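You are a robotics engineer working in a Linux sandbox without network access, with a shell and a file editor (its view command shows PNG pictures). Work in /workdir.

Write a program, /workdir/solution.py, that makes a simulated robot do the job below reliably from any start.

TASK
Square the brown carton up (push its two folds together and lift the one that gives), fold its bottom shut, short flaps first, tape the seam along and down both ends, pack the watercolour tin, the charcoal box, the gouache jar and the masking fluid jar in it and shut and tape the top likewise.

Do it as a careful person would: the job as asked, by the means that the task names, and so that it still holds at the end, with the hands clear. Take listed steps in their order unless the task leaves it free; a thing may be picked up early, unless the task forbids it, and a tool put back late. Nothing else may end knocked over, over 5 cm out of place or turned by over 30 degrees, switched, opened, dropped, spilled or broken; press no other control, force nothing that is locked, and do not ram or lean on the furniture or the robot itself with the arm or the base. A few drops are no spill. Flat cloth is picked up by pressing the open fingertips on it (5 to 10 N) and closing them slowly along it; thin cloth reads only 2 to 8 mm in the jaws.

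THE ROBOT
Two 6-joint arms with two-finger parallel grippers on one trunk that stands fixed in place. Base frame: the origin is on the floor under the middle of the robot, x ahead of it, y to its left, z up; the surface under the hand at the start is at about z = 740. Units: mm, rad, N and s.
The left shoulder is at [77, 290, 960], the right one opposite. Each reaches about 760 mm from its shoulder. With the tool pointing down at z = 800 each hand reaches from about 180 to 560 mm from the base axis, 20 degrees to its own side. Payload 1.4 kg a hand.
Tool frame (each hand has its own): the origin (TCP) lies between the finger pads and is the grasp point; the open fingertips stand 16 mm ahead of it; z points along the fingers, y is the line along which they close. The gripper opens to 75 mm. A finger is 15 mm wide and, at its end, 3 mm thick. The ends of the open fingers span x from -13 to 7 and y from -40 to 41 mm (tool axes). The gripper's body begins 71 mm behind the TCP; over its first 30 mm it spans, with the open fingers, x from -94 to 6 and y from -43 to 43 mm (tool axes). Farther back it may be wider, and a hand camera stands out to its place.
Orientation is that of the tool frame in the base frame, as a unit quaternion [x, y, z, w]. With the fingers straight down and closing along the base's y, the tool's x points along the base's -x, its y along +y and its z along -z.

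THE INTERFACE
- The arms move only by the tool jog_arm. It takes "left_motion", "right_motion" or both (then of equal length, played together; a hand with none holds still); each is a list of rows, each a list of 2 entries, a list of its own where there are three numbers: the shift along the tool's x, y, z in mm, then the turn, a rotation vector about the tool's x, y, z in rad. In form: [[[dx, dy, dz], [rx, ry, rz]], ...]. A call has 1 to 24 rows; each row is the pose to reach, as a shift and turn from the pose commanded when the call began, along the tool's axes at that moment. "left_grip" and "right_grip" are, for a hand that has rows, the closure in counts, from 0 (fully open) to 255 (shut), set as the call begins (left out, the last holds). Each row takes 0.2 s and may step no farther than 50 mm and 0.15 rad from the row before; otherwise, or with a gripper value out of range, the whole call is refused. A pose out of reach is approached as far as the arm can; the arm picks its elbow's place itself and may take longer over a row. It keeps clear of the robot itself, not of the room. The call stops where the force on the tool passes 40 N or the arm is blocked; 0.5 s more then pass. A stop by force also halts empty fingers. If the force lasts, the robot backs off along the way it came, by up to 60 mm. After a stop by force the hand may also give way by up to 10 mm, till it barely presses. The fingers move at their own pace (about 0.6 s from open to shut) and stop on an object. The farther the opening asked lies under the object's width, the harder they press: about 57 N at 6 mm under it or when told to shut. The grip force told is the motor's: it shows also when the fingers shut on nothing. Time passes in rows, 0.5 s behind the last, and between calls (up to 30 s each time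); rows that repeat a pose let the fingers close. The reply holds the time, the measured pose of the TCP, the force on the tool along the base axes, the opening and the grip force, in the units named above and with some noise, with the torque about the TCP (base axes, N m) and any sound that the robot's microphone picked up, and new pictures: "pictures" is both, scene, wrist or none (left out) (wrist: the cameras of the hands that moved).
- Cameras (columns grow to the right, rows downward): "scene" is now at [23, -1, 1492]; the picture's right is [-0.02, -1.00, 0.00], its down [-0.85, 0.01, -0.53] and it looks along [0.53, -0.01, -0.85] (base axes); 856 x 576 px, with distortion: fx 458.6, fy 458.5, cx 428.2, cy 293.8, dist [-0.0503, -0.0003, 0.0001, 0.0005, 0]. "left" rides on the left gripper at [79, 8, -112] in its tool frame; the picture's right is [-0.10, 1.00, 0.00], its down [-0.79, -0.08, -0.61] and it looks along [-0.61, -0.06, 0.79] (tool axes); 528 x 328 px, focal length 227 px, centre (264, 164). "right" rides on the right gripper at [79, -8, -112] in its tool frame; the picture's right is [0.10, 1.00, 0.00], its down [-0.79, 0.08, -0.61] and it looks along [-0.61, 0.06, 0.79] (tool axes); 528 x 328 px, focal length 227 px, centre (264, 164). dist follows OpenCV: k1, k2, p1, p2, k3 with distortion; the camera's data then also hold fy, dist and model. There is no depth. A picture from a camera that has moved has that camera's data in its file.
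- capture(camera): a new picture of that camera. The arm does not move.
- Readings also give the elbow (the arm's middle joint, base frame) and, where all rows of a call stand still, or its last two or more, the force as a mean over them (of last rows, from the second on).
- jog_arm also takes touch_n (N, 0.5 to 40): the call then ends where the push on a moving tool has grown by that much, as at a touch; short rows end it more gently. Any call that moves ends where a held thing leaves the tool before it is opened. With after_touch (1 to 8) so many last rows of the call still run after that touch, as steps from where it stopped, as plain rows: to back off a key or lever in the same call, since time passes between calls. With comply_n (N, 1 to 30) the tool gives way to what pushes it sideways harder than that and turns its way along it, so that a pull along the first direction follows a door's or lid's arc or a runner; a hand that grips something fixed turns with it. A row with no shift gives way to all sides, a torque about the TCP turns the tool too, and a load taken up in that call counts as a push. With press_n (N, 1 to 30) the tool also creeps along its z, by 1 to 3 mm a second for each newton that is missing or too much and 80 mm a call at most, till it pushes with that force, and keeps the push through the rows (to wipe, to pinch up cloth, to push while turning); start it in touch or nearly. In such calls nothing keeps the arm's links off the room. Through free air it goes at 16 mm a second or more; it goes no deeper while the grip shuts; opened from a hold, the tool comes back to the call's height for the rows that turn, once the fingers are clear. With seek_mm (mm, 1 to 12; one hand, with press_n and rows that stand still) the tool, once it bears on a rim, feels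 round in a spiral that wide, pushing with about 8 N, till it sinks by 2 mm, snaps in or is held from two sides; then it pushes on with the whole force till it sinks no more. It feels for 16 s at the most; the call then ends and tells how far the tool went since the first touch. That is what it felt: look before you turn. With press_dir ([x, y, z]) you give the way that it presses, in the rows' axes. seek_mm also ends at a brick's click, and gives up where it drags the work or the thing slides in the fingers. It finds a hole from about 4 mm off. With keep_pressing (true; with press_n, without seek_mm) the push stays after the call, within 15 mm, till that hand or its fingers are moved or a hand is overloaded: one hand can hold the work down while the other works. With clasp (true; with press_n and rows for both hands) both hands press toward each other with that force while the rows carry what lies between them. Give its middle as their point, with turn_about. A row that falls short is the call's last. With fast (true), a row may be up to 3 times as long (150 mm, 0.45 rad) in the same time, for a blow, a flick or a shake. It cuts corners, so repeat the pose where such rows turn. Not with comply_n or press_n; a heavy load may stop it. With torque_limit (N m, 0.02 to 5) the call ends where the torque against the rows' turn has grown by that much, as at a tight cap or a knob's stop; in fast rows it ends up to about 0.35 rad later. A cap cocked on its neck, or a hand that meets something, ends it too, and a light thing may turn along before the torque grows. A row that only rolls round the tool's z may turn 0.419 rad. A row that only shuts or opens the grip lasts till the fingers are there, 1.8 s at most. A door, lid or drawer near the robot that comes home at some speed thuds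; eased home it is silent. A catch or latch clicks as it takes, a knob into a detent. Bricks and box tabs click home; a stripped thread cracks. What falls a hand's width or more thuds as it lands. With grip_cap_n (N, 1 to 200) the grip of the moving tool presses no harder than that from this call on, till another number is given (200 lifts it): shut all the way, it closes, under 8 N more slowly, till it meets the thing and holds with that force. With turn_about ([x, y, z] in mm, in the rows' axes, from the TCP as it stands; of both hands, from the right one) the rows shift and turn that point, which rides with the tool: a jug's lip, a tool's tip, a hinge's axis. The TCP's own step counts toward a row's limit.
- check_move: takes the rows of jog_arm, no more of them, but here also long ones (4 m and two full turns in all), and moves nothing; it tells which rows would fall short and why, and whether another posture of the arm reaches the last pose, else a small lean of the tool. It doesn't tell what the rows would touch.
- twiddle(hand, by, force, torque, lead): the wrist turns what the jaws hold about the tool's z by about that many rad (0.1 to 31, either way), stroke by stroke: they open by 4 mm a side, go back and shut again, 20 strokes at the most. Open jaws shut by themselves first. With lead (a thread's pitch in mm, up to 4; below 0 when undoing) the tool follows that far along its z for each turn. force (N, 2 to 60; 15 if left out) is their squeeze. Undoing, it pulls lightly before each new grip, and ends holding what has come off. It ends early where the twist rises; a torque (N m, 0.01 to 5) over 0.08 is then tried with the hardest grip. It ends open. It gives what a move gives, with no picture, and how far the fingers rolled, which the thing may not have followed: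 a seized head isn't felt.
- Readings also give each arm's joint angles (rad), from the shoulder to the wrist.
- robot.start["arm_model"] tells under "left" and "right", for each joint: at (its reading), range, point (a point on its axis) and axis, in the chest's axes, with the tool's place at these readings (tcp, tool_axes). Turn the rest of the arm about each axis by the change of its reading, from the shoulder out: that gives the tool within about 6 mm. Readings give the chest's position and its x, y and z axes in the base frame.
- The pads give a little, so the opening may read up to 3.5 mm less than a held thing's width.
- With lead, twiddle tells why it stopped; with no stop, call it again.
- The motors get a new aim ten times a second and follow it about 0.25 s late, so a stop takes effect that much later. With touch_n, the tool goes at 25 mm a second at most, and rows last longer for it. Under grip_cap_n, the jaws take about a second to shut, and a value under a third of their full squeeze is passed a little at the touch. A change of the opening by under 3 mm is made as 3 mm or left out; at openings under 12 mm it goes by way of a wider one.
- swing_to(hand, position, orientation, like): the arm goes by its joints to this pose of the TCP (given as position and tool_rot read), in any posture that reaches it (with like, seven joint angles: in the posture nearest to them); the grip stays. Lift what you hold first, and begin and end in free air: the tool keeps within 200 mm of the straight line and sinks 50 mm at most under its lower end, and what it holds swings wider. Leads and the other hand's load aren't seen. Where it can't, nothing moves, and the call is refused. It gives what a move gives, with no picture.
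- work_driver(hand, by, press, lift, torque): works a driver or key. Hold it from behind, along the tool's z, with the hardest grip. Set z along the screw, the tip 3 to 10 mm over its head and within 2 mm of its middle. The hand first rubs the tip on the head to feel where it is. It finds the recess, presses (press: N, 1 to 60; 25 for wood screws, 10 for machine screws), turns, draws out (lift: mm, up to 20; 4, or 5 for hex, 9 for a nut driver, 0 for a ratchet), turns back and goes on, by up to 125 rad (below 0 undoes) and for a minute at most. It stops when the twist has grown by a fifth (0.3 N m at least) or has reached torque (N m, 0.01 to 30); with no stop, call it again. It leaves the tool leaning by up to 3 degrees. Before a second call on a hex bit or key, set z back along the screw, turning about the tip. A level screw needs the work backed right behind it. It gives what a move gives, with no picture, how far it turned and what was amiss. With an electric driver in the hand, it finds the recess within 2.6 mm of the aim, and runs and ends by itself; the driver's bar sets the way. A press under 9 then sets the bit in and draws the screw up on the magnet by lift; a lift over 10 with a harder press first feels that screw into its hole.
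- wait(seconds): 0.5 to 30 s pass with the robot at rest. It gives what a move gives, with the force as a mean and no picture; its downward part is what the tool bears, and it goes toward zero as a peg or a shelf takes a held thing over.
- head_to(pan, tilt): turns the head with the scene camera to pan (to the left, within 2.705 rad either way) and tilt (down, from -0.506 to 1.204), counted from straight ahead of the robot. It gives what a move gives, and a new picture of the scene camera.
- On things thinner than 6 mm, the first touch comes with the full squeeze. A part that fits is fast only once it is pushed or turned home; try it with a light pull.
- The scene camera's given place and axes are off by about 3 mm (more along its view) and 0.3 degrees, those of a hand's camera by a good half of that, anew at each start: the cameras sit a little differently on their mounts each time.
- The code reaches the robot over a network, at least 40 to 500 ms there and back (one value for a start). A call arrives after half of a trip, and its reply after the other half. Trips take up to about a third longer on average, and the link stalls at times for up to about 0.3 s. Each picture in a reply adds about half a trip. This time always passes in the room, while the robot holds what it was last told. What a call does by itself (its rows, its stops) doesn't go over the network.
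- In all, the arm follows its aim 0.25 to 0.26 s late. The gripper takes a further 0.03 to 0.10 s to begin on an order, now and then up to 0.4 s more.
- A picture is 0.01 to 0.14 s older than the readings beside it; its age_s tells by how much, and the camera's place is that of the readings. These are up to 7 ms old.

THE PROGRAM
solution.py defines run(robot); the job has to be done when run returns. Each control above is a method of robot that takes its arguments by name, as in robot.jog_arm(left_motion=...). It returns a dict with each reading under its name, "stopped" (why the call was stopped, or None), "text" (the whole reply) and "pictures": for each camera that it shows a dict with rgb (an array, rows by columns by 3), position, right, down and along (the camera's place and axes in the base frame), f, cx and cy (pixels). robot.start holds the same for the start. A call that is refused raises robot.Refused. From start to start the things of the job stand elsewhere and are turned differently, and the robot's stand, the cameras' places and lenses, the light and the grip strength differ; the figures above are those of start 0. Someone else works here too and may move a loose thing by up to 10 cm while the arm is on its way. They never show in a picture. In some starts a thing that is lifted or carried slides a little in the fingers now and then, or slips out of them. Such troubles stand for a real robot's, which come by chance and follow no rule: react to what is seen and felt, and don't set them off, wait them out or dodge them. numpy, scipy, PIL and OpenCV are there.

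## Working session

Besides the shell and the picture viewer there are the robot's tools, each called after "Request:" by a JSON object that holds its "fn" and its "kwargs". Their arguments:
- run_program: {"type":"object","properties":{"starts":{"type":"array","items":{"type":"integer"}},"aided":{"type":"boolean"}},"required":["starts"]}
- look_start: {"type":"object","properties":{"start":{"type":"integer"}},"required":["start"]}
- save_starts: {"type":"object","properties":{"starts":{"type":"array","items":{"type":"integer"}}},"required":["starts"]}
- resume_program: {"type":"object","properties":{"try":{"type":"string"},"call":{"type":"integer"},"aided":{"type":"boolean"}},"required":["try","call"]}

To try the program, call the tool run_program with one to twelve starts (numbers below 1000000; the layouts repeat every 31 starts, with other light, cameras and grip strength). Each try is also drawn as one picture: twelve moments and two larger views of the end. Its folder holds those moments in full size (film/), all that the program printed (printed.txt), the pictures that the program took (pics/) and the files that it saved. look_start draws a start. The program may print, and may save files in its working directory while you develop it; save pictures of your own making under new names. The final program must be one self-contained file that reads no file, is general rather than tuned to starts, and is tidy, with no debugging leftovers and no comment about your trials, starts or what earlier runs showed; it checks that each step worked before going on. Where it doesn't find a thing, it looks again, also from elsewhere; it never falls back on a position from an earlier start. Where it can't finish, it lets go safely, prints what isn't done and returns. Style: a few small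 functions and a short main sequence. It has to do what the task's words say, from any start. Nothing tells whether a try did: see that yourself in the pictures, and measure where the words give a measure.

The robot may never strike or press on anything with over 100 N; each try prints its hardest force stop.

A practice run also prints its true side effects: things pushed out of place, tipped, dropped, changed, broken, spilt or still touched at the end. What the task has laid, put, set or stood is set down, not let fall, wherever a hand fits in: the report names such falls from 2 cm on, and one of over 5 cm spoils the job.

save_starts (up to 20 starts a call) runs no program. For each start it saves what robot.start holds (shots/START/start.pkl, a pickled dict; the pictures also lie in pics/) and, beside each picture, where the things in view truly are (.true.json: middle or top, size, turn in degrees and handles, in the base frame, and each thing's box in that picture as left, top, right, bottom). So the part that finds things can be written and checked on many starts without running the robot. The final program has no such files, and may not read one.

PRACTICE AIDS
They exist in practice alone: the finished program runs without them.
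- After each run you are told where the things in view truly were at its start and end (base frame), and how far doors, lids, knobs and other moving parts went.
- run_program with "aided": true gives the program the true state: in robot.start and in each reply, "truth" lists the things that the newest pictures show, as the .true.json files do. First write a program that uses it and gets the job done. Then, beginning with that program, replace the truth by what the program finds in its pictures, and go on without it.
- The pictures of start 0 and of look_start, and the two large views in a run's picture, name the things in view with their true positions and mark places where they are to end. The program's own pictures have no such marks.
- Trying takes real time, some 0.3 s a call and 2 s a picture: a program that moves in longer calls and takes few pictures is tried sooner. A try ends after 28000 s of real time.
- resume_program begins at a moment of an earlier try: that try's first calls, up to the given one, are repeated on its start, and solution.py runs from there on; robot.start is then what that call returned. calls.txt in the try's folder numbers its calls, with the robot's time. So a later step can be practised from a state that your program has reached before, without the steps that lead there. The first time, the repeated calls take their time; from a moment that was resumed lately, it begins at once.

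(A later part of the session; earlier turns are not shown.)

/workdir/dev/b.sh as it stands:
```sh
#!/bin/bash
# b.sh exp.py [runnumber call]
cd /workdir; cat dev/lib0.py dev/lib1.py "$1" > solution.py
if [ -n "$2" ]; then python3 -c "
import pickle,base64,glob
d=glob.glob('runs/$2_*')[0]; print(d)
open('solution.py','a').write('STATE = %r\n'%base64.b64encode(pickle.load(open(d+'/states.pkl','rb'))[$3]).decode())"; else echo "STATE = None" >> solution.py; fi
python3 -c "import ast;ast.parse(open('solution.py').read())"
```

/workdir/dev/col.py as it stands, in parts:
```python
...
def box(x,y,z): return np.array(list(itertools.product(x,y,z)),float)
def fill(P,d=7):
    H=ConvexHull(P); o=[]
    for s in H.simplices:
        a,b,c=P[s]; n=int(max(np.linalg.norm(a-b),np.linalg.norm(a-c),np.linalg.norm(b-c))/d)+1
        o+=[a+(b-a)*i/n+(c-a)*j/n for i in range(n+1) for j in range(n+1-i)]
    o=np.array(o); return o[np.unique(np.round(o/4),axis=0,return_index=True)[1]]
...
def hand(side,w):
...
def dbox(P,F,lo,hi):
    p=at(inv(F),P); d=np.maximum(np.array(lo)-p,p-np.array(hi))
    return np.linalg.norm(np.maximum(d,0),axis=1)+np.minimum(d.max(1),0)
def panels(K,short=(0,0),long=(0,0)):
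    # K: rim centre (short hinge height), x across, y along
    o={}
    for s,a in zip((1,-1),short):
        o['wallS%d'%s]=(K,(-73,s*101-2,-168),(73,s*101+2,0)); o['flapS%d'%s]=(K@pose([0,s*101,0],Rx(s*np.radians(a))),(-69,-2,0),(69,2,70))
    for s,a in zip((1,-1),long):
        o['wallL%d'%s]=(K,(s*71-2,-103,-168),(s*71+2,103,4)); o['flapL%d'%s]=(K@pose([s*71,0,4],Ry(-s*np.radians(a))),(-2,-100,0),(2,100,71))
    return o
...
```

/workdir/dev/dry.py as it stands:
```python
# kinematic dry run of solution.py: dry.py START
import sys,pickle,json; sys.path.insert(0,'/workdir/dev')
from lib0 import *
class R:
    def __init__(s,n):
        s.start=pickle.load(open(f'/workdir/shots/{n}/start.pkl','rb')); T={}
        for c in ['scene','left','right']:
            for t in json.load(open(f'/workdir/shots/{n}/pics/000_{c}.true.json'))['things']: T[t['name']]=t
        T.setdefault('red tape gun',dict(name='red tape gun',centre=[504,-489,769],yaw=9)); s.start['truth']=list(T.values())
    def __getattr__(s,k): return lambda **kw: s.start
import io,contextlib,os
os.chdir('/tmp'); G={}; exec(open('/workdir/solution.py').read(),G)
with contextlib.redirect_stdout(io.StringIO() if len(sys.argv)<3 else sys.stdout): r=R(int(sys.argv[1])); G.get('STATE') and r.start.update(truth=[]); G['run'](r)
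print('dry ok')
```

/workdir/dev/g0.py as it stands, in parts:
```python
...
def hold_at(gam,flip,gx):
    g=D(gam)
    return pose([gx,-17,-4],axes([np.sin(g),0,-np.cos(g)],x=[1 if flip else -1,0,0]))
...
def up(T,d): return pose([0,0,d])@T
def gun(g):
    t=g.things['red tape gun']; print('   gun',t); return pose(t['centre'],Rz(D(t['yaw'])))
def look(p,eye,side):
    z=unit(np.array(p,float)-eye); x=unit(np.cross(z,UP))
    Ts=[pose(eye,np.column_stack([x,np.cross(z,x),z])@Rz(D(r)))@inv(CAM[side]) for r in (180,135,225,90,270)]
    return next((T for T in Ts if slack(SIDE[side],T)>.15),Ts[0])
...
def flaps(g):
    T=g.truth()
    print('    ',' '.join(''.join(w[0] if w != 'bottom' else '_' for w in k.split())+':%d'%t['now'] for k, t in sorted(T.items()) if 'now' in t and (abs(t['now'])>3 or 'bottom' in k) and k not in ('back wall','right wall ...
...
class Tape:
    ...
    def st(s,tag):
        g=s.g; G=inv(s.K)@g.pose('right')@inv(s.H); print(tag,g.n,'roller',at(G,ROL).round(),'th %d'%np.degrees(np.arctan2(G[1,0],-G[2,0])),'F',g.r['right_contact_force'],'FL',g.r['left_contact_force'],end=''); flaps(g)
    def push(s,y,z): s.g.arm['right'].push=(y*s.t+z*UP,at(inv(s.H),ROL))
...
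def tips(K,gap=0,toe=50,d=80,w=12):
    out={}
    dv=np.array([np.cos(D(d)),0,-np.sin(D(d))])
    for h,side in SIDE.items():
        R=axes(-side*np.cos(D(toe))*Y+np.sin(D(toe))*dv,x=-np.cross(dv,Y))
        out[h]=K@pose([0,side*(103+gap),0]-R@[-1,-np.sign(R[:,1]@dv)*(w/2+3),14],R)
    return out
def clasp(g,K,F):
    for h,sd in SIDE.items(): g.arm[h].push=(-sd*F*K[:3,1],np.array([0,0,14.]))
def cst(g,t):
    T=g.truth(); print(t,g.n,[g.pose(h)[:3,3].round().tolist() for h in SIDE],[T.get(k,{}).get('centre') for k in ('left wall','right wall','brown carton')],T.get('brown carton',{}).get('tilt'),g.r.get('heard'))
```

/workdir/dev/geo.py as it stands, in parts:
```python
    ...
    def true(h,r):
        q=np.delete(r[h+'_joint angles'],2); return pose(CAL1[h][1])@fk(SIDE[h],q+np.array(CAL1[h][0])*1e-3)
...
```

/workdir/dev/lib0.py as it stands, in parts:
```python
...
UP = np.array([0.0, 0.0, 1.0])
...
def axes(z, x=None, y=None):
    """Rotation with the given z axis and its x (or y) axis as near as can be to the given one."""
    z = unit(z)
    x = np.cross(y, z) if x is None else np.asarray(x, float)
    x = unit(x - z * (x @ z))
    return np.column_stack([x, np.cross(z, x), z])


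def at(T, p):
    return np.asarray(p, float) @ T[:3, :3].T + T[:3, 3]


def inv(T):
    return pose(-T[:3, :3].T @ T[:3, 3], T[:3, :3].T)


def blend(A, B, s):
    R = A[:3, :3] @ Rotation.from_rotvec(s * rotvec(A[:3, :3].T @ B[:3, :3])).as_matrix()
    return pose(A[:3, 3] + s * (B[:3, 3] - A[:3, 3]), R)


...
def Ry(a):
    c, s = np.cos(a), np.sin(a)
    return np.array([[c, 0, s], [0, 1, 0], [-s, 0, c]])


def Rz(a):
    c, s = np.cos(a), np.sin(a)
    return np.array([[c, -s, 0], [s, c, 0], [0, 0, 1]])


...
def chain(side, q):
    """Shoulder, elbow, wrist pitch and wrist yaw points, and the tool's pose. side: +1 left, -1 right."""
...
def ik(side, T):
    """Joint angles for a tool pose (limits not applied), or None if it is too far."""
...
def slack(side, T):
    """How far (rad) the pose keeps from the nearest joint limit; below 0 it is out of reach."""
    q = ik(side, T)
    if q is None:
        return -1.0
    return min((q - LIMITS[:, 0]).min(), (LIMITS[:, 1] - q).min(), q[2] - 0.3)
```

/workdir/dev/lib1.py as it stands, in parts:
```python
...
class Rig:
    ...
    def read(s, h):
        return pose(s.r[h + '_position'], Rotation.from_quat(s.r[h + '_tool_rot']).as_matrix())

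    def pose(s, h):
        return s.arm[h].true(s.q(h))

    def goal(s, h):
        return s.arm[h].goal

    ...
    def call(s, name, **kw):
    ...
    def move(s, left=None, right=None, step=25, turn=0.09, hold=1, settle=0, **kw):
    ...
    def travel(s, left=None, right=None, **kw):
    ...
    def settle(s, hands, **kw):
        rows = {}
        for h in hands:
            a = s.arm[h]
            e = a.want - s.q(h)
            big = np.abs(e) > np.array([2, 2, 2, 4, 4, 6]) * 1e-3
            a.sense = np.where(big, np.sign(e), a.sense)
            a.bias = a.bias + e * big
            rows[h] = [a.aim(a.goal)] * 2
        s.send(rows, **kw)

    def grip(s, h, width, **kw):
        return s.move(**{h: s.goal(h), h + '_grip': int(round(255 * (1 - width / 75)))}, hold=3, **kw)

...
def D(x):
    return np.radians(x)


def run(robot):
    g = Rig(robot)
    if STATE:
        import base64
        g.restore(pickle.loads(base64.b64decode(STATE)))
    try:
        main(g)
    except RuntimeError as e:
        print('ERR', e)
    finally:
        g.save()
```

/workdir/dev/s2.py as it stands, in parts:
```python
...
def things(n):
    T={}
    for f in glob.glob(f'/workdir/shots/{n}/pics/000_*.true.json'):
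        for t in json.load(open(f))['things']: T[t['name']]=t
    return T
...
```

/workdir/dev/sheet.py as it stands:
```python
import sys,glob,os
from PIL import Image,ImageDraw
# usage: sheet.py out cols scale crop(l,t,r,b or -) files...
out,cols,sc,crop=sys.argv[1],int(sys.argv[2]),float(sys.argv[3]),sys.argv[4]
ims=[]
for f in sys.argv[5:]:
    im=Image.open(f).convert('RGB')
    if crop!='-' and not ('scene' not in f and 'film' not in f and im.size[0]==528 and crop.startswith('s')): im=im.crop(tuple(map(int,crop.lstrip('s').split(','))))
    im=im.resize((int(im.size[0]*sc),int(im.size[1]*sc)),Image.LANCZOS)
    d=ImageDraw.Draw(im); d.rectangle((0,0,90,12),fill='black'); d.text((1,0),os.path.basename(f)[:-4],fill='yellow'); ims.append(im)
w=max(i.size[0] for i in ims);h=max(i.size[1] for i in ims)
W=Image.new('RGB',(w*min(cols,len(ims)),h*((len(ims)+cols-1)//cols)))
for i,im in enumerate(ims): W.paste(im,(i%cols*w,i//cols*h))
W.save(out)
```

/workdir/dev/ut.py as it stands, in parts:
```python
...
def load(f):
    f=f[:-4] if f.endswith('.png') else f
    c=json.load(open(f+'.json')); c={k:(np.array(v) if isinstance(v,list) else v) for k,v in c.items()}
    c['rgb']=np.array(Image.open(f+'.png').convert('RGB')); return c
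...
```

```bash
cd /workdir/dev; cat >> g0.py <<'E'
def stroke(g,A,B,xs,zs,pz,d0=30,d1=105,F=10,toe=48):
    # A,B: frames on the table under the walls' centre before/after; xs,zs: outline about that point; pz: pivot height
    cor=np.array([[x,0,z-pz] for x in xs for z in zs]); zc=g.mem['zc']
    def P(s,a,gap=0,lift=0):
        K=blend(A,B@pose([pz-zc,0,0]),s); h=-(cor@Ry(D(a)).T)[:,2].min()
        return tips(K@pose([0,0,h+lift]),gap,toe,d0+(d1-d0)*a/90),K
    g.travel(**P(0,0,45,70)[0],left_grip=214,right_grip=214); g.move(**P(0,0,12)[0],settle=1); g.move(**P(0,0,-1)[0],step=4)
    clasp(g,A,F); g.move(**P(0,0)[0],hold=2,pictures='scene'); cst(g,'clasp')
    for a in (0,15,30,45,60,75,90):
        T,K=P(a/90,a,0,14+a/6); clasp(g,K,F); g.move(**T,step=12,pictures='scene' if a%30==0 else None); cst(g,a)
    g.move(**P(1,90,0,-3)[0],step=8,pictures='scene'); cst(g,'down')
    clasp(g,B,0); g.move(**P(1,90,25)[0],pictures='scene'); cst(g,'off'); g.move(**P(1,90,45,70)[0])
E
cat > e28.py <<'E'

def main(g):
    A=pose([424,-93,740],Rz(D(-7))); B=pose([380,-80,740])
    g.mem['zc']=121; stroke(g,A,B,(-73,73),(0,174),150)
    g.mem['zc']=72; stroke(g,B,pose([380,-80,740]),(-121,53),(0,144),122)
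E
cat g0.py e28.py > x.py; ./b.sh dev/x.py 047 200; python3 dry.py 1 v | grep -E "ERR|ok|Err"
```

```text
runs/047_start1
dry ok
```

Request:
{"fn": "resume_program", "kwargs": {"try": "047_start1", "call": 200, "aided": true}}

```text
start 1: the program ran to its end; ended at 438 s after 30 calls; force stops 0; side effects: none; picture: runs/053_start1/film.png
truly, at the start (base frame, mm): brown carton middle [402.0, -53.0, 742.0], turned -97.0 degrees; watercolour tin middle [436.0, 133.0, 751.0], turned 90.0 degrees; brown carton inside top [358.0, -48.0, 813.0], turned -97.0 degrees; charcoal box middle [624.0, 222.0, 753.0], turned 26.0 degrees; gouache jar middle [421.0, 218.0, 761.0], turned 131.0 degrees; masking fluid jar middle [577.0, 105.0, 761.0], turned -72.0 degrees; brown carton back bottom flap middle [300.0, -182.0, 751.0], turned to 0.0 degrees (shut 90.0, open 0.0); brown carton front bottom flap middle [317.0, -43.0, 742.0], turned to 0.0 degrees (shut 90.0, open 0.0); brown carton left bottom flap middle [324.0, -14.0, 748.0], turned to 0.0 degrees (shut 90.0, open 0.0); brown carton back wall middle [386.0, -192.0, 751.0], turned to 178.0 degrees (shut 90.0, open 0.0); brown carton left wall middle [406.0, -23.0, 748.0], turned to 2.0 degrees (shut 90.0, open 0.0); brown carton left top flap middle [488.0, -33.0, 748.0], turned to 0.0 degrees (shut 90.0, open 0.0); brown carton back top flap middle [472.0, -202.0, 751.0], turned to 0.0 degrees (shut 90.0, open 0.0); brown carton front top flap middle [488.0, -63.0, 742.0], turned to 0.0 degrees (shut 90.0, open 0.0)
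truly, at the end (base frame, mm): brown carton middle [445.0, -77.0, 792.0], turned -91.0 degrees; watercolour tin middle [437.0, 135.0, 751.0], turned 90.0 degrees; charcoal box middle [624.0, 222.0, 753.0], turned 26.0 degrees; gouache jar middle [421.0, 218.0, 761.0], turned 131.0 degrees; masking fluid jar middle [577.0, 105.0, 761.0], turned -72.0 degrees; brown carton left top flap middle [374.0, 23.0, 875.0], turned to 0.9 degrees (shut 90.0, open 0.0); brown carton right top flap middle [372.0, -180.0, 875.0], turned to -0.0 degrees (shut 90.0, open 0.0); brown carton left wall middle [374.0, 24.0, 793.0], turned to 88.4 degrees (shut 90.0, open 0.0); brown carton right wall middle [371.0, -180.0, 793.0], turned to 88.4 degrees (shut 90.0, open 0.0); brown carton left bottom flap middle [374.0, -12.0, 746.0], turned to 89.8 degrees (shut 90.0, open 0.0); brown carton front top flap middle [445.0, -77.0, 879.0], turned to 0.0 degrees (shut 90.0, open 0.0); brown carton right bottom flap middle [371.0, -144.0, 746.0], turned to 89.8 degrees (shut 90.0, open 0.0); red tape gun middle [451.0, -423.0, 769.0], turned 70.0 degrees; brown carton front bottom flap middle [409.0, -77.0, 742.0], turned to 90.1 degrees (shut 90.0, open 0.0); brown carton back top flap middle [302.0, -79.0, 879.0], turned to 1.3 degrees (shut 90.0, open 0.0); brown carton back wall middle [301.0, -79.0, 793.0], turned to 91.6 degrees (shut 90.0, open 0.0)
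truly, parts that move: brown carton back bottom flap turns from 90 (shut) to 0 (open) degrees: 0 at the start, 0 to 90.1 on the way, 89.8 at the end; brown carton front bottom flap turns from 90 (shut) to 0 (open) degrees: 0 at the start, 0 to 90.3 on the way, 90.1 at the end; brown carton left bottom flap turns from 90 (shut) to 0 (open) degrees: 0 at the start, 0 to 89.9 on the way, 89.8 at the end; brown carton back wall turns from 90 (shut) to 0 (open) degrees: 178 at the start, 91.6 to 178 on the way, 91.6 at the end; brown carton left wall turns from 90 (shut) to 0 (open) degrees: 2 at the start, 2 to 88.4 on the way, 88.4 at the end; brown carton left top flap turns from 90 (shut) to 0 (open) degrees: 0 at the start, 0 to 0.9 on the way, 0.9 at the end; brown carton back top flap turns from 90 (shut) to 0 (open) degrees: 0 at the start, 0 to 1.9 on the way, 1.3 at the end; brown carton front top flap turns from 90 (shut) to 0 (open) degrees: 0 at the start, 0 to 0 on the way, 0 at the end
405.0, -210.0, 912.0]] [[434.0, 7.0, 873.0], [411.0, -195.0, 877.0], [351.0, -84.0, 875.0]] 90 None
15 207 [[426.0, 24.0, 923.0], [404.0, -208.0, 922.0]] [[419.0, 10.0, 886.0], [401.0, -193.0, 886.0], [340.0, -83.0, 903.0]] 103 None
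30 208 [[423.0, 26.0, 927.0], [405.0, -207.0, 926.0]] [[409.0, 13.0, 894.0], [393.0, -190.0, 891.0], [336.0, -82.0, 923.0]] 115 None
45 209 [[417.0, 28.0, 921.0], [406.0, -205.0, 921.0]] [[397.0, 15.0, 891.0], [386.0, -189.0, 889.0], [335.0, -83.0, 934.0]] 128 None
60 210 [[416.0, 31.0, 903.0], [406.0, -202.0, 905.0]] [[390.0, 17.0, 876.0], [380.0, -186.0, 878.0], [339.0, -80.0, 932.0]] 140 None
75 211 [[412.0, 34.0, 878.0], [408.0, -199.0, 879.0]] [[381.0, 20.0, 857.0], [377.0, -184.0, 859.0], [347.0, -79.0, 923.0]] 154 None
90 212 [[408.0, 37.0, 844.0], [409.0, -197.0, 845.0]] [[373.0, 22.0, 831.0], [375.0, -182.0, 833.0], [362.0, -78.0, 903.0]] 170 None
down 213 [[408.0, 37.0, 821.0], [406.0, -197.0, 818.0]] [[373.0, 22.0, 813.0], [372.0, -181.0, 813.0], [372.0, -78.0, 885.0]] 180 None
off 214 [[408.0, 64.0, 818.0], [408.0, -226.0, 818.0]] [[373.0, 22.0, 813.0], [372.0, -182.0, 814.0], [372.0, -78.0, 885.0]] 180 None
clasp 220 [[377.0, 37.0, 868.0], [378.0, -198.0, 867.0]] [[375.0, 20.0, 814.0], [372.0, -184.0, 814.0], [373.0, -80.0, 885.0]] 180 None
0 221 [[377.0, 37.0, 884.0], [377.0, -198.0, 882.0]] [[374.0, 20.0, 829.0], [370.0, -183.0, 827.0], [372.0, -80.0, 900.0]] 180 None
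15 222 [[384.0, 39.0, 891.0], [382.0, -196.0, 889.0]] [[369.0, 23.0, 838.0], [364.0, -181.0, 837.0], [382.0, -78.0, 908.0]] 168 None
30 223 [[394.0, 39.0, 892.0], [390.0, -195.0, 894.0]] [[369.0, 23.0, 843.0], [359.0, -180.0, 846.0], [394.0, -77.0, 910.0]] 155 None
45 224 [[403.0, 39.0, 885.0], [398.0, -195.0, 889.0]] [[367.0, 23.0, 842.0], [359.0, -181.0, 849.0], [406.0, -77.0, 903.0]] 143 None
60 225 [[412.0, 39.0, 871.0], [408.0, -194.0, 877.0]] [[369.0, 23.0, 835.0], [361.0, -180.0, 845.0], [419.0, -76.0, 887.0]] 131 None
75 226 [[422.0, 39.0, 848.0], [419.0, -194.0, 855.0]] [[374.0, 24.0, 821.0], [368.0, -180.0, 833.0], [432.0, -76.0, 863.0]] 121 None
90 227 [[432.0, 39.0, 824.0], [430.0, -194.0, 826.0]] [[378.0, 24.0, 810.0], [375.0, -180.0, 816.0], [446.0, -77.0, 832.0]] 106 None
down 228 [[431.0, 39.0, 795.0], [427.0, -194.0, 796.0]] [[377.0, 25.0, 793.0], [373.0, -179.0, 799.0], [447.0, -77.0, 797.0]] 91 None
off 229 [[428.0, 65.0, 791.0], [430.0, -225.0, 799.0]] [[374.0, 24.0, 793.0], [371.0, -180.0, 793.0], [445.0, -77.0, 792.0]] 90 None
```

```bash
cd /workdir; rm -f dev/*.png; python3 dev/sheet.py dev/a.png 5 .8 280,130,650,420 $(ls runs/053_start1/pics/*_scene.png | tail -14)
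```

```text
(no output)
```

View /workdir/dev/a.png

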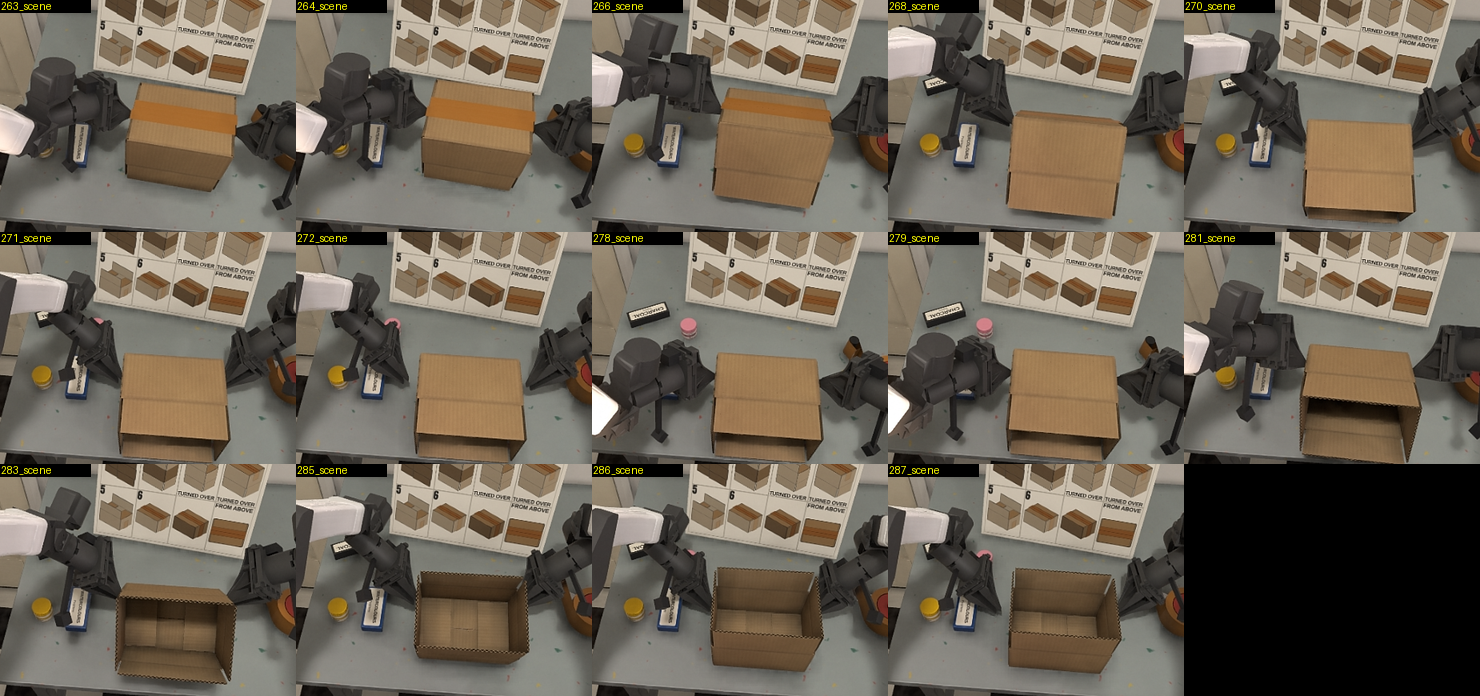

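```bash
cd /workdir/dev; cat geo.py | cut -c1-260; cd ..; rm -f dev/*.png; python3 dev/sheet.py dev/a.png 2 2 200,60,640,400 runs/053_start1/pics/271_scene.png runs/053_start1/pics/278_scene.png
```

```text
from ut import *
import itertools
def box(x,y,z): return np.array(list(itertools.product(x,y,z)),float)
def hand(side,w):
    P=[]
    for s in (1,-1):
        P.append(np.r_[box((-13,7),(s*w/2,s*(w/2+3)),(16,)),box((-60,7),(s*w/2,s*(w/2+25)),(-58,-70))])
    P.append(box((-94,6),(-43,43),(-71,-85)))
    a=np.arange(8)*np.pi/4
    P.append(np.array([(-44+30*np.cos(t),30*np.sin(t),z) for t in a for z in (-85,-166)]))
    P.append(box((76,104),(side*8-14,side*8+14),(-106,-134)))
    return P
def edges(P):
    from scipy.spatial import ConvexHull
    H=ConvexHull(P); E={}
    for s,e in zip(H.simplices,H.equations):
        for i in range(3): E.setdefault(tuple(sorted((s[i],s[i-1]))),[]).append(e)
    return [(P[i],P[j]) for (i,j),e in E.items() if np.abs(e[0]-e[1]).max()>1e-3]
if __name__=='__main__':
    from ov import *
    def true(h,r):
        q=np.delete(r[h+'_joint angles'],2); return pose(CAL1[h][1])@fk(SIDE[h],q+np.array(CAL1[h][0])*1e-3)
    ims=[]
    for run,k,crop in (('037',1,(300,130,700,400)),('039',-1,(300,130,700,400)),('036',0,(300,130,700,400)),('041',0,(280,100,680,370))):
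        L=pickle.load(open(f'../runs/{run}_start1/log.pkl','rb'))
        rs=[e[2] for e in L if e[1].get('pictures') in('both','scene') or e[1].get('camera')=='scene']; fs=sorted(glob.glob(f'../runs/{run}_start1/pics/*scene.png'))[-len(rs):]
        r=rs[k]; c=load(fs[k]); S=[]
        for h in SIDE:
            T=true(h,r)
            for P in hand(SIDE[h],r[h+'_width']): S+=[(at(T,p),at(T,q)) for p,q in edges(P)]
        ims.append(draw(c,S,2).crop(tuple(2*v for v in crop)))
    W=Image.new('RGB',(1600,1080))
    for i,im in enumerate(ims): W.paste(im,(i%2*800,i//2*540))
    W.save('a.png')
```

View /workdir/dev/a.png

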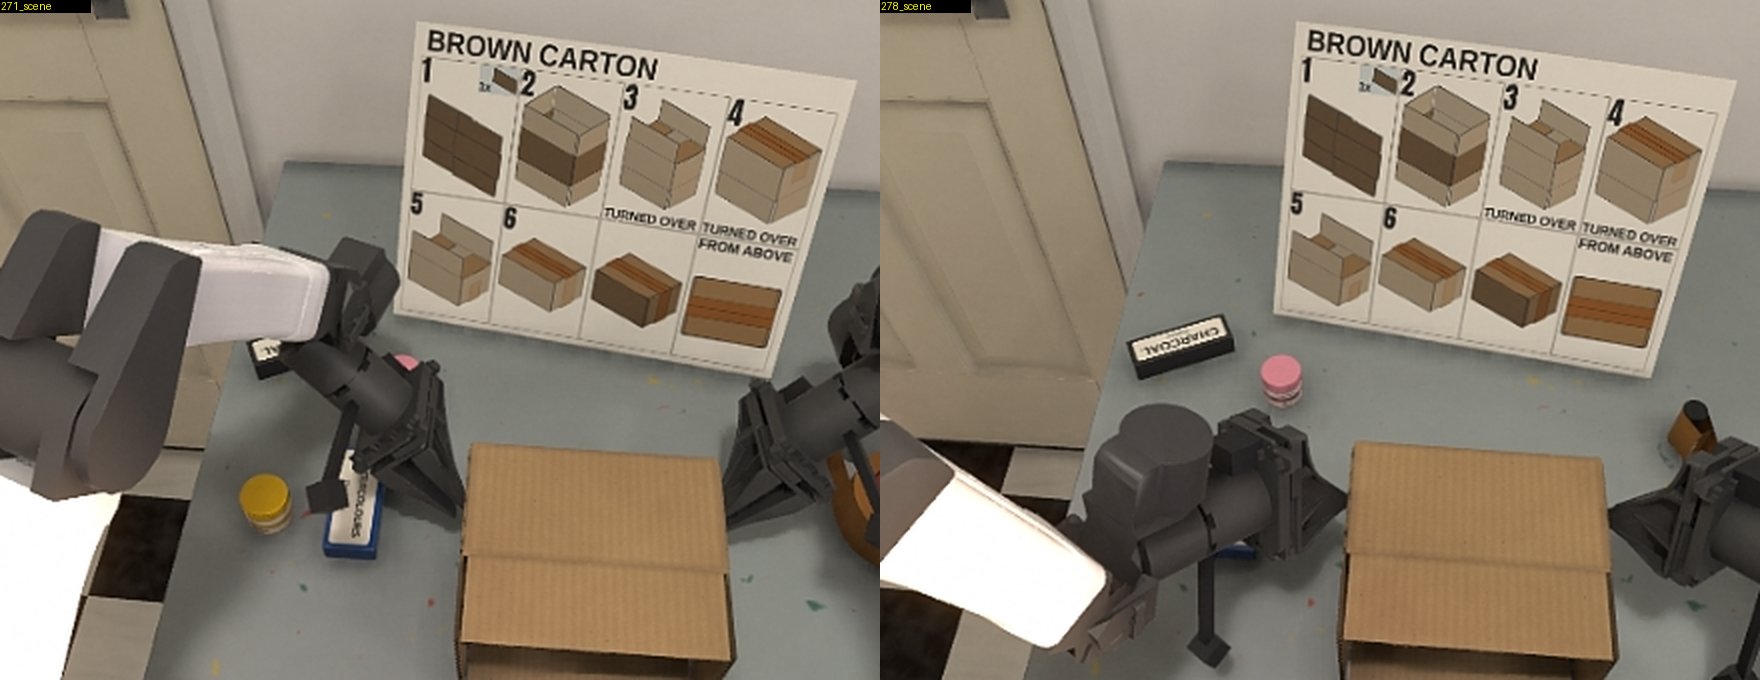

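```bash
cd /workdir/dev; cat >> col.py <<'E'
@lru_cache(None)
def _wrist():
    a=np.arange(12)*np.pi/6
    return np.vstack([fill(np.array([(32*np.cos(t),32*np.sin(t),z) for t in a for z in (30,100)])),fill(box((-100,0),(-32,32),(30,75)))])
def wrist(side,T):
    q=ik(side,T); p,_=chain(side,q); return at(pose(p[3],Rz(-side*q[0])@Ry(q[1]+q[2]-np.pi/2+q[3])),_wrist())
E
cat > s11.py <<'E'
from col import *
D=np.radians
def T_(K,u,v,z,tilt,yaw,sg):
    x0=np.array([0,sg,0.]); R=Rz(D(yaw))@axes(np.sin(D(tilt))*x0-np.cos(D(tilt))*UP,x=x0)
    return K@pose([v,u*sg,z-843],R)
def clr(T,w,pan):
    if slack(1,T)<.05: return -99,''
    P=np.vstack([at(T,hand(1,w)),wrist(1,T)]); d={k:dbox(P,*v).min() for k,v in pan.items()}
    p=at(inv(K),P); low=p[p[:,2]<0]
    if len(low) and ((np.abs(low[:,1])>101).any() or (np.abs(low[:,0])>71).any()): return -50,''
    k=min(d,key=d.get); return d[k],k
for cy,sg in ((0,1),(25,1),(-25,-1)):
  K=pose([400,-40,843],Rz(D(cy)))
  for so in (0,-35):
    pan=panels(K,(so,so))
    for nm,z,w in (('tin',776,58),('on tin',800,46),('jar',792,53)):
        o=[]
        for u in (-30,-15,0,15,30,45,60,75):
            b=max(((clr(T_(K,u,0,z,t,0,sg),w,pan),t) for t in range(-10,41,5)),key=lambda a:a[0][0]); o.append('%3d@%2d'%(b[0][0],b[1]))
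        print(cy,sg,so,nm.ljust(6),' '.join(o))
E
python3 s11.py
```

```text
0 1 0 tin     -1@-10  -1@ 0  -1@ 0  -1@-10   0@-5   0@-10   0@-10   0@-5
0 1 0 on tin  -1@-5  -1@ 0   0@ 0   1@ 5   0@ 5   4@ 5   1@ 5   0@ 5
0 1 0 jar     -1@-5  -1@ 0   0@ 0   0@ 5   0@-5   0@ 0   0@ 0   0@-5
0 1 -35 tin      0@-10   6@-10   3@-5   0@ 0  -1@ 5  -1@-5  -1@ 0  -1@-10
0 1 -35 on tin  13@-10  20@-10  20@-5  17@ 0   8@ 0   6@ 5   6@ 5  10@ 0
0 1 -35 jar      9@-10  15@-10  15@-5   9@ 0   3@ 0   0@ 5   0@ 5   2@ 0
25 1 0 tin     -1@-10  -1@-5  -1@ 0  -1@-10   0@-5   0@ 0   0@ 0   0@ 5
25 1 0 on tin  -1@-10  -1@-10   0@ 0   1@ 5   0@ 5   4@ 5   1@ 5   2@10
25 1 0 jar     -1@-10  -1@-5   0@ 0   0@ 5   0@-5   0@ 0   0@ 0   0@ 5
25 1 -35 tin      0@-10   6@-10   6@-5   7@ 0   7@ 5   7@10   3@15   2@15
25 1 -35 on tin  13@-10  20@-10  20@-5  20@ 5  20@ 5  16@10  12@ 5  12@ 5
25 1 -35 jar      9@-10  15@-10  15@-5  16@ 0  16@ 5  13@10   9@10   8@10
-25 -1 0 tin     -1@-10  -1@ 0  -1@ 0  -1@10  -1@ 0  -1@-10  -1@10  -1@ 5
-25 -1 0 on tin  -1@-5  -1@ 0   0@ 0   6@10   7@10   5@10   6@10   6@15
-25 -1 0 jar     -1@-5  -1@ 0   0@ 0   1@10   0@10   0@ 0   0@10   0@ 5
-25 -1 -35 tin     -1@-10  -1@-10  -1@-5  -1@10  -1@ 0  -1@-10  -1@10  -1@ 5
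-25 -1 -35 on tin  13@-10  17@-10  18@-5  16@ 0  14@ 5  14@ 5  12@ 5  12@ 5
-25 -1 -35 jar      9@-10  10@-5  10@-5   8@ 0   6@ 5   6@ 5   5@ 5   4@ 5
```

```bash
cd /workdir/dev
cat tab.py | cut -c1-200; python3 - <<'E'
import json
for n in (0,1,5):
    T={}
    for c in ['scene','left','right']:
        for t in json.load(open(f'/workdir/shots/{n}/pics/000_{c}.true.json'))['things']: T[t['name']]=t
    print(n,list(T))
print(T.get('carton leaflet'))
E
```

```text
import json,glob,pickle,numpy as np
for s in range(31):
    T={}
    for c in ['scene','left','right']:
        for t in json.load(open(f'shots/{s}/pics/000_{c}.true.json'))['things']: T[t['name']]=t
    ins=T.get('brown carton inside')
    print(s,'inside',ins['top'],ins['size'],ins['yaw'])
    for n,t in T.items():
        if 'carton' not in n: print('     ',n,t.get('centre'),t.get('size'),t.get('yaw'))
    for n,t in T.items():
        if 'wall' in n: print('     ',n,t.get('centre'),t.get('pivot'),t.get('axis'),t['now'])
0 ['watercolour tin', 'brown carton inside', 'charcoal box', 'gouache jar', 'masking fluid jar', 'brown carton right wall', 'brown carton right bottom flap', 'brown carton back wall', 'brown carton back bottom flap', 'brown carton right top flap', 'brown carton back top flap', 'brown carton front bottom flap', 'brown carton left wall', 'brown carton left bottom flap', 'brown carton front top flap', 'brown carton left top flap']
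1 ['brown carton', 'watercolour tin', 'brown carton inside', 'charcoal box', 'gouache jar', 'masking fluid jar', 'brown carton back bottom flap', 'brown carton front bottom flap', 'brown carton left bottom flap', 'brown carton back wall', 'brown carton left wall', 'brown carton left top flap', 'brown carton back top flap', 'brown carton front top flap']
5 ['brown carton', 'watercolour tin', 'brown carton inside', 'charcoal box', 'gouache jar', 'masking fluid jar', 'brown carton front bottom flap', 'brown carton left bottom flap', 'brown carton back bottom flap', 'brown carton left wall', 'brown carton back wall', 'brown carton left top flap', 'brown carton front top flap', 'brown carton back top flap', 'red tape gun', 'carton leaflet']
{'name': 'carton leaflet', 'centre': [712.0, -334.0, 873.0], 'size': [420.0, 193.0, 265.0], 'yaw': -95.0, 'tilt': 0, 'foot_top_z': [740.0, 1005.0], 'box': [134, 214, 323, 328]}
```

```bash
cd /workdir/dev; cat >> g0.py <<'E'
def carry(g,A,B,z,d=65):
    A,B=up(A,z),up(B,z); P=lambda K,gap=0,lift=0: tips(up(K,lift),gap,48,d)
    g.travel(**P(A,45,70),left_grip=214,right_grip=214); g.move(**P(A,12),settle=1); g.move(**P(A,-1),step=4)
    clasp(g,A,9); g.move(**P(A),hold=2); g.move(**P(A,0,15),step=8)
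    for s in (.25,.5,.75,1): K=blend(A,B,s); clasp(g,K,9); g.move(**P(K,0,15),step=15)
    g.move(**P(B,0,-2),step=8); clasp(g,B,0); g.move(**P(B,25)); g.move(**P(B,45,70),pictures='scene'); flaps(g)
def unpark(g,G):
    H=hold_at(15,1,-48)
    g.travel(right=up(G@H,90),right_grip=0); g.move(right=up(G@H,40),settle=1); g.move(right=G@H,settle=1,step=15)
    g.grip('right',0,pictures='both'); G=gun(g)
    g.mem['H']=H=inv(G)@g.pose('right')
    g.arm['right'].load=(3*UP,at(inv(H),[20,0,0]))
    g.move(right=up(G@H,150))
def where(g,z):
    t=g.things['inside']; return pose([*t['top'][:2],z],Rz(D((t['yaw']+180)%180-90)))
E
cat > e29.py <<'E'

def main(g):
    g.things['inside']=dict(top=[430,-110,0],yaw=-65)
    carry(g,pose([424,-93,740],Rz(D(-7))),pose([430,-110,740],Rz(D(25))),135)
    K=where(g,914)
    g.travel(left=look(at(K,[0,100,-30]),np.array([500,280,930.]),'left'),left_grip=0)
    unpark(g,pose([451,-423,769],Rz(D(70))))
    T=Tape(g,K); P,st,push=T.P,T.st,T.push
    g.move(right=[up(g.goal('right'),30),P(-190,60,0),P(50,50,-25)],step=30,turn=.12,settle=1); g.move(right=P(50,12,-25),step=6)
    push(0,-4)
    for y,th in ((50,-25),(75,-40),(97,-52)):
        g.move(right=P(y,12,th),step=6,turn=.05,pictures='scene'); st(y)
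    push(0,0)
    for y,z,th in ((108,6,-55),(111,-5,-55),(107,-20,-55),(102,-35,-55),(97,-50,-55),(92,-65,-55),(87,-75,-55),(84,-75,-45),(81,-75,-35),(78,-75,-25),(75,-75,-15)):
        g.move(right=P(y,z,th),step=5,turn=.05,pictures='scene'); st((y,z))
        if 'snap' in g.r.get('heard',''): break
    g.move(right=[P(130,-70,-45),P(140,60,-30),P(-200,80,0)],step=25,pictures='scene'); st('away')
    g.call('capture',camera='left')
E
cat g0.py e29.py > x.py; ./b.sh dev/x.py 047 200; python3 dry.py 1 v | grep -E "ERR|ok|Err"
```

```text
runs/047_start1
ERR right out of reach [ 496.8 -259.9  948.5] [-0.1  0.9  0.7  1.6  0.7 -0.8]
dry ok
```

```bash
cd /workdir/dev; sed -i 's/def carry(g,A,B,z,d=65)/def carry(g,A,B,z,d=48)/' g0.py; cat g0.py e29.py > x.py; ./b.sh dev/x.py 047 200; python3 dry.py 1 v | grep -E "ERR|ok|Err"
```

```text
runs/047_start1
ERR right out of reach [ 314.7 -204.3 1042.4] [0.2 0.1 1.4 1.6 1.5 0.8]
dry ok
```

```bash
cd /workdir/dev; python3 - <<'E'
s=open('lib1.py').read()
s=s.replace("        print('ERR', e)","        import traceback\n        print('ERR', e, [open('/workdir/solution.py').read().split('\\n')[f.lineno-1].strip()[:110] for f in traceback.extract_tb(e.__traceback__)[1:3]] if os.path.exists('/workdir/solution.py') else '')")
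open('lib1.py','w').write(s)
E
cat g0.py e29.py > x.py; ./b.sh dev/x.py 047 200; python3 dry.py 1 v | grep -E "ERR|ok|Err"
```

```text
runs/047_start1
ERR right out of reach [ 314.7 -204.3 1042.4] [0.2 0.1 1.4 1.6 1.5 0.8] ['unpark(g,pose([451,-423,769],Rz(D(70))))', 'g.move(right=up(G@H,150))']
dry ok
```

```bash
cd /workdir/dev; python3 - <<'E'
s=open('lib1.py').read()
s=s.replace("        return s.arm[h].true(s.q(h))","        return s.goal(h) if os.environ.get('DRY') and hasattr(s.arm[h],'goal') else s.arm[h].true(s.q(h))")
s=s.replace("        for h in hands:\n            a = s.arm[h]\n            e = a.want - s.q(h)","        for h in hands:\n            a = s.arm[h]\n            e = (a.want - s.q(h)) * (not os.environ.get('DRY'))")
open('lib1.py','w').write(s)
s=open('dry.py').read().replace("os.chdir('/tmp');","os.chdir('/tmp'); os.environ['DRY']='1';")
open('dry.py','w').write(s)
E
cat g0.py e29.py > x.py; ./b.sh dev/x.py 047 200; python3 dry.py 1 v | grep -E "ERR|ok|Err"
```

```text
runs/047_start1
dry ok
```

Request:
{"fn": "resume_program", "kwargs": {"try": "047_start1", "call": 200, "aided": true}}

```text
start 1: the program ran to its end; ended at 481 s after 43 calls; force stops 0; side effects: kit gun is still touched; picture: runs/054_start1/film.png
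truly, at the start (base frame, mm): brown carton middle [402.0, -53.0, 742.0], turned -97.0 degrees; watercolour tin middle [436.0, 133.0, 751.0], turned 90.0 degrees; brown carton inside top [358.0, -48.0, 813.0], turned -97.0 degrees; charcoal box middle [624.0, 222.0, 753.0], turned 26.0 degrees; gouache jar middle [421.0, 218.0, 761.0], turned 131.0 degrees; masking fluid jar middle [577.0, 105.0, 761.0], turned -72.0 degrees; brown carton back bottom flap middle [300.0, -182.0, 751.0], turned to 0.0 degrees (shut 90.0, open 0.0); brown carton front bottom flap middle [317.0, -43.0, 742.0], turned to 0.0 degrees (shut 90.0, open 0.0); brown carton left bottom flap middle [324.0, -14.0, 748.0], turned to 0.0 degrees (shut 90.0, open 0.0); brown carton back wall middle [386.0, -192.0, 751.0], turned to 178.0 degrees (shut 90.0, open 0.0); brown carton left wall middle [406.0, -23.0, 748.0], turned to 2.0 degrees (shut 90.0, open 0.0); brown carton left top flap middle [488.0, -33.0, 748.0], turned to 0.0 degrees (shut 90.0, open 0.0); brown carton back top flap middle [472.0, -202.0, 751.0], turned to 0.0 degrees (shut 90.0, open 0.0); brown carton front top flap middle [488.0, -63.0, 742.0], turned to 0.0 degrees (shut 90.0, open 0.0)
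truly, at the end (base frame, mm): brown carton middle [403.0, -220.0, 861.0], turned -61.0 degrees; watercolour tin middle [437.0, 135.0, 751.0], turned 90.0 degrees; brown carton inside top [466.0, -185.0, 906.0], turned -61.0 degrees; charcoal box middle [624.0, 222.0, 753.0], turned 26.0 degrees; gouache jar middle [421.0, 218.0, 761.0], turned 131.0 degrees; masking fluid jar middle [577.0, 105.0, 761.0], turned -72.0 degrees; red tape gun middle [532.0, -333.0, 1121.0], turned 156.0 degrees; brown carton left wall middle [417.0, -98.0, 861.0], turned to 88.4 degrees (shut 90.0, open 0.0); brown carton right bottom flap middle [500.0, -244.0, 908.0], turned to 89.8 degrees (shut 90.0, open 0.0); brown carton left top flap middle [417.0, -98.0, 779.0], turned to 0.9 degrees (shut 90.0, open 0.0); brown carton left bottom flap middle [433.0, -129.0, 908.0], turned to 89.8 degrees (shut 90.0, open 0.0); brown carton front bottom flap middle [434.0, -202.0, 912.0], turned to 90.1 degrees (shut 90.0, open 0.0); brown carton back bottom flap middle [499.0, -170.0, 912.0], turned to 89.8 degrees (shut 90.0, open 0.0); brown carton right wall middle [517.0, -275.0, 861.0], turned to 88.4 degrees (shut 90.0, open 0.0); brown carton back wall middle [530.0, -153.0, 861.0], turned to 91.6 degrees (shut 90.0, open 0.0); brown carton back top flap middle [529.0, -153.0, 775.0], turned to 1.3 degrees (shut 90.0, open 0.0)
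truly, parts that move: brown carton back bottom flap turns from 90 (shut) to 0 (open) degrees: 0 at the start, 0 to 90.1 on the way, 89.8 at the end; brown carton front bottom flap turns from 90 (shut) to 0 (open) degrees: 0 at the start, 0 to 90.3 on the way, 90.1 at the end; brown carton left bottom flap turns from 90 (shut) to 0 (open) degrees: 0 at the start, 0 to 89.9 on the way, 89.8 at the end; brown carton back wall turns from 90 (shut) to 0 (open) degrees: 178 at the start, 91.6 to 178 on the way, 91.6 at the end; brown carton left wall turns from 90 (shut) to 0 (open) degrees: 2 at the start, 2 to 88.4 on the way, 88.4 at the end; brown carton left top flap turns from 90 (shut) to 0 (open) degrees: 0 at the start, 0 to 0.9 on the way, 0.9 at the end; brown carton back top flap turns from 90 (shut) to 0 (open) degrees: 0 at the start, 0 to 1.7 on the way, 1.3 at the end; brown carton front top flap turns from 90 (shut) to 0 (open) degrees: 0 at the start, -0.7 to 0 on the way, -0.1 at the end
 'size': [307.0, 125.0, 58.0], 'yaw': 70.0, 'tilt': 0, 'foot_top_z': [740.0, 798.0], 'handles': [[434.0, -516.0, 769.0]]}
50 227 roller [-5. 42. 12.] th -25 F [0.3, 0.9, -0.1] FL [-1.1, -0.5, 0.5]     b_f:90 f_f:90 l_f:89 lw:88 [None, None] 90 ['rip']
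75 228 roller [-4. 68. 11.] th -41 F [-0.5, -2.6, -0.1] FL [-1.4, -0.9, 0.2]     b_f:90 f_f:90 l_f:89 lw:88 r_f:89 [[427.0, -109.0, 906.0], -63.0] 90 ['rip, rip']
97 229 roller [-5. 89. 11.] th -53 F [-0.1, -3.9, -0.2] FL [-1.7, 0.4, 0.6]     b_f:90 f_f:90 l_f:89 lw:88 r_f:89 [[427.0, -109.0, 906.0], -63.0] 90 ['rip']
(108, 6) 230 roller [ -1. 111.  -1.] th -54 F [-0.7, -2.7, -4.0] FL [-1.1, -0.6, -0.1]     b_f:90 f_f:90 l_f:89 lw:88 r_f:89 [[428.0, -110.0, 906.0], -63.0] 90 []
(111, -5) 231 roller [  1. 114.  -9.] th -54 F [-0.5, -0.3, -2.2] FL [-0.9, 0.1, -0.4]     b_f:90 f_f:90 l_f:89 lw:88 r_f:89 [[428.0, -110.0, 906.0], -63.0] 90 []
(107, -20) 232 roller [  1. 110. -26.] th -54 F [-0.9, 0.4, -2.4] FL [-1.8, -0.2, -0.3]     b_f:90 f_f:90 l_f:89 lw:88 r_f:89 [[428.0, -111.0, 906.0], -63.0] 90 []
(102, -35) 233 roller [ -1. 104. -38.] th -54 F [0.0, 1.5, -2.9] FL [-1.2, -0.2, 0.4]     b_f:90 f_f:90 l_f:89 lw:88 r_f:89 [[429.0, -115.0, 906.0], -63.0] 90 []
(97, -50) 234 roller [ -0. 100. -55.] th -54 F [-0.9, 1.4, -2.7] FL [-0.1, 0.6, -1.1]     b_f:90 f_f:90 l_f:89 lw:88 r_f:89 [[432.0, -119.0, 906.0], -62.0] 90 []
(92, -65) 235 roller [ -1.  93. -69.] th -54 F [-1.0, -0.1, -3.5] FL [-0.7, -0.3, -0.3]     b_f:90 f_f:90 l_f:89 lw:88 r_f:89 [[434.0, -124.0, 906.0], -62.0] 90 []
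(87, -75) 236 roller [ -1.  89. -80.] th -54 F [-1.2, 0.7, -2.7] FL [-1.3, 0.5, 0.6]     b_f:89 f_f:90 l_f:89 lw:88 r_f:89 [[436.0, -128.0, 906.0], -61.0] 90 []
(84, -75) 237 roller [ -0.  86. -81.] th -44 F [0.1, 2.6, -4.8] FL [-0.6, 0.2, 0.7]     b_f:89 f_f:90 l_f:89 lw:88 r_f:89 [[438.0, -132.0, 906.0], -61.0] 90 []
(81, -75) 238 roller [ -1.  84. -81.] th -34 F [0.9, 3.2, -4.2] FL [-1.1, -0.8, 0.3]     b_f:89 f_f:90 l_f:89 lw:88 r_f:89 [[446.0, -146.0, 906.0], -60.0] 90 []
(78, -75) 239 roller [ -1.  80. -79.] th -24 F [1.5, 2.8, -3.5] FL [-0.7, 0.1, -0.5]     b_f:89 f_f:90 l_f:89 lw:88 r_f:89 [[454.0, -162.0, 906.0], -61.0] 90 []
(75, -75) 240 roller [ -1.  77. -79.] th -15 F [1.1, 2.8, -3.2] FL [-1.0, -0.8, -1.0]     b_f:89 f_f:90 l_f:89 lw:88 r_f:89 [None, None] 90 ['snap']
away 242 roller [  -7. -200.   66.] th 1 F [-3.0, 1.1, -6.8] FL [-0.7, 0.2, -0.5]     b_f:89 f_f:90 l_f:89 lw:88 r_f:89 [[466.0, -185.0, 906.0], -61.0] 90 []
```

```bash
cd /workdir; rm -f dev/*.png; python3 dev/sheet.py dev/a.png 3 1.2 s280,100,680,400 $(ls runs/054_start1/pics/*.png | tail -5)
```

```text
(no output)
```

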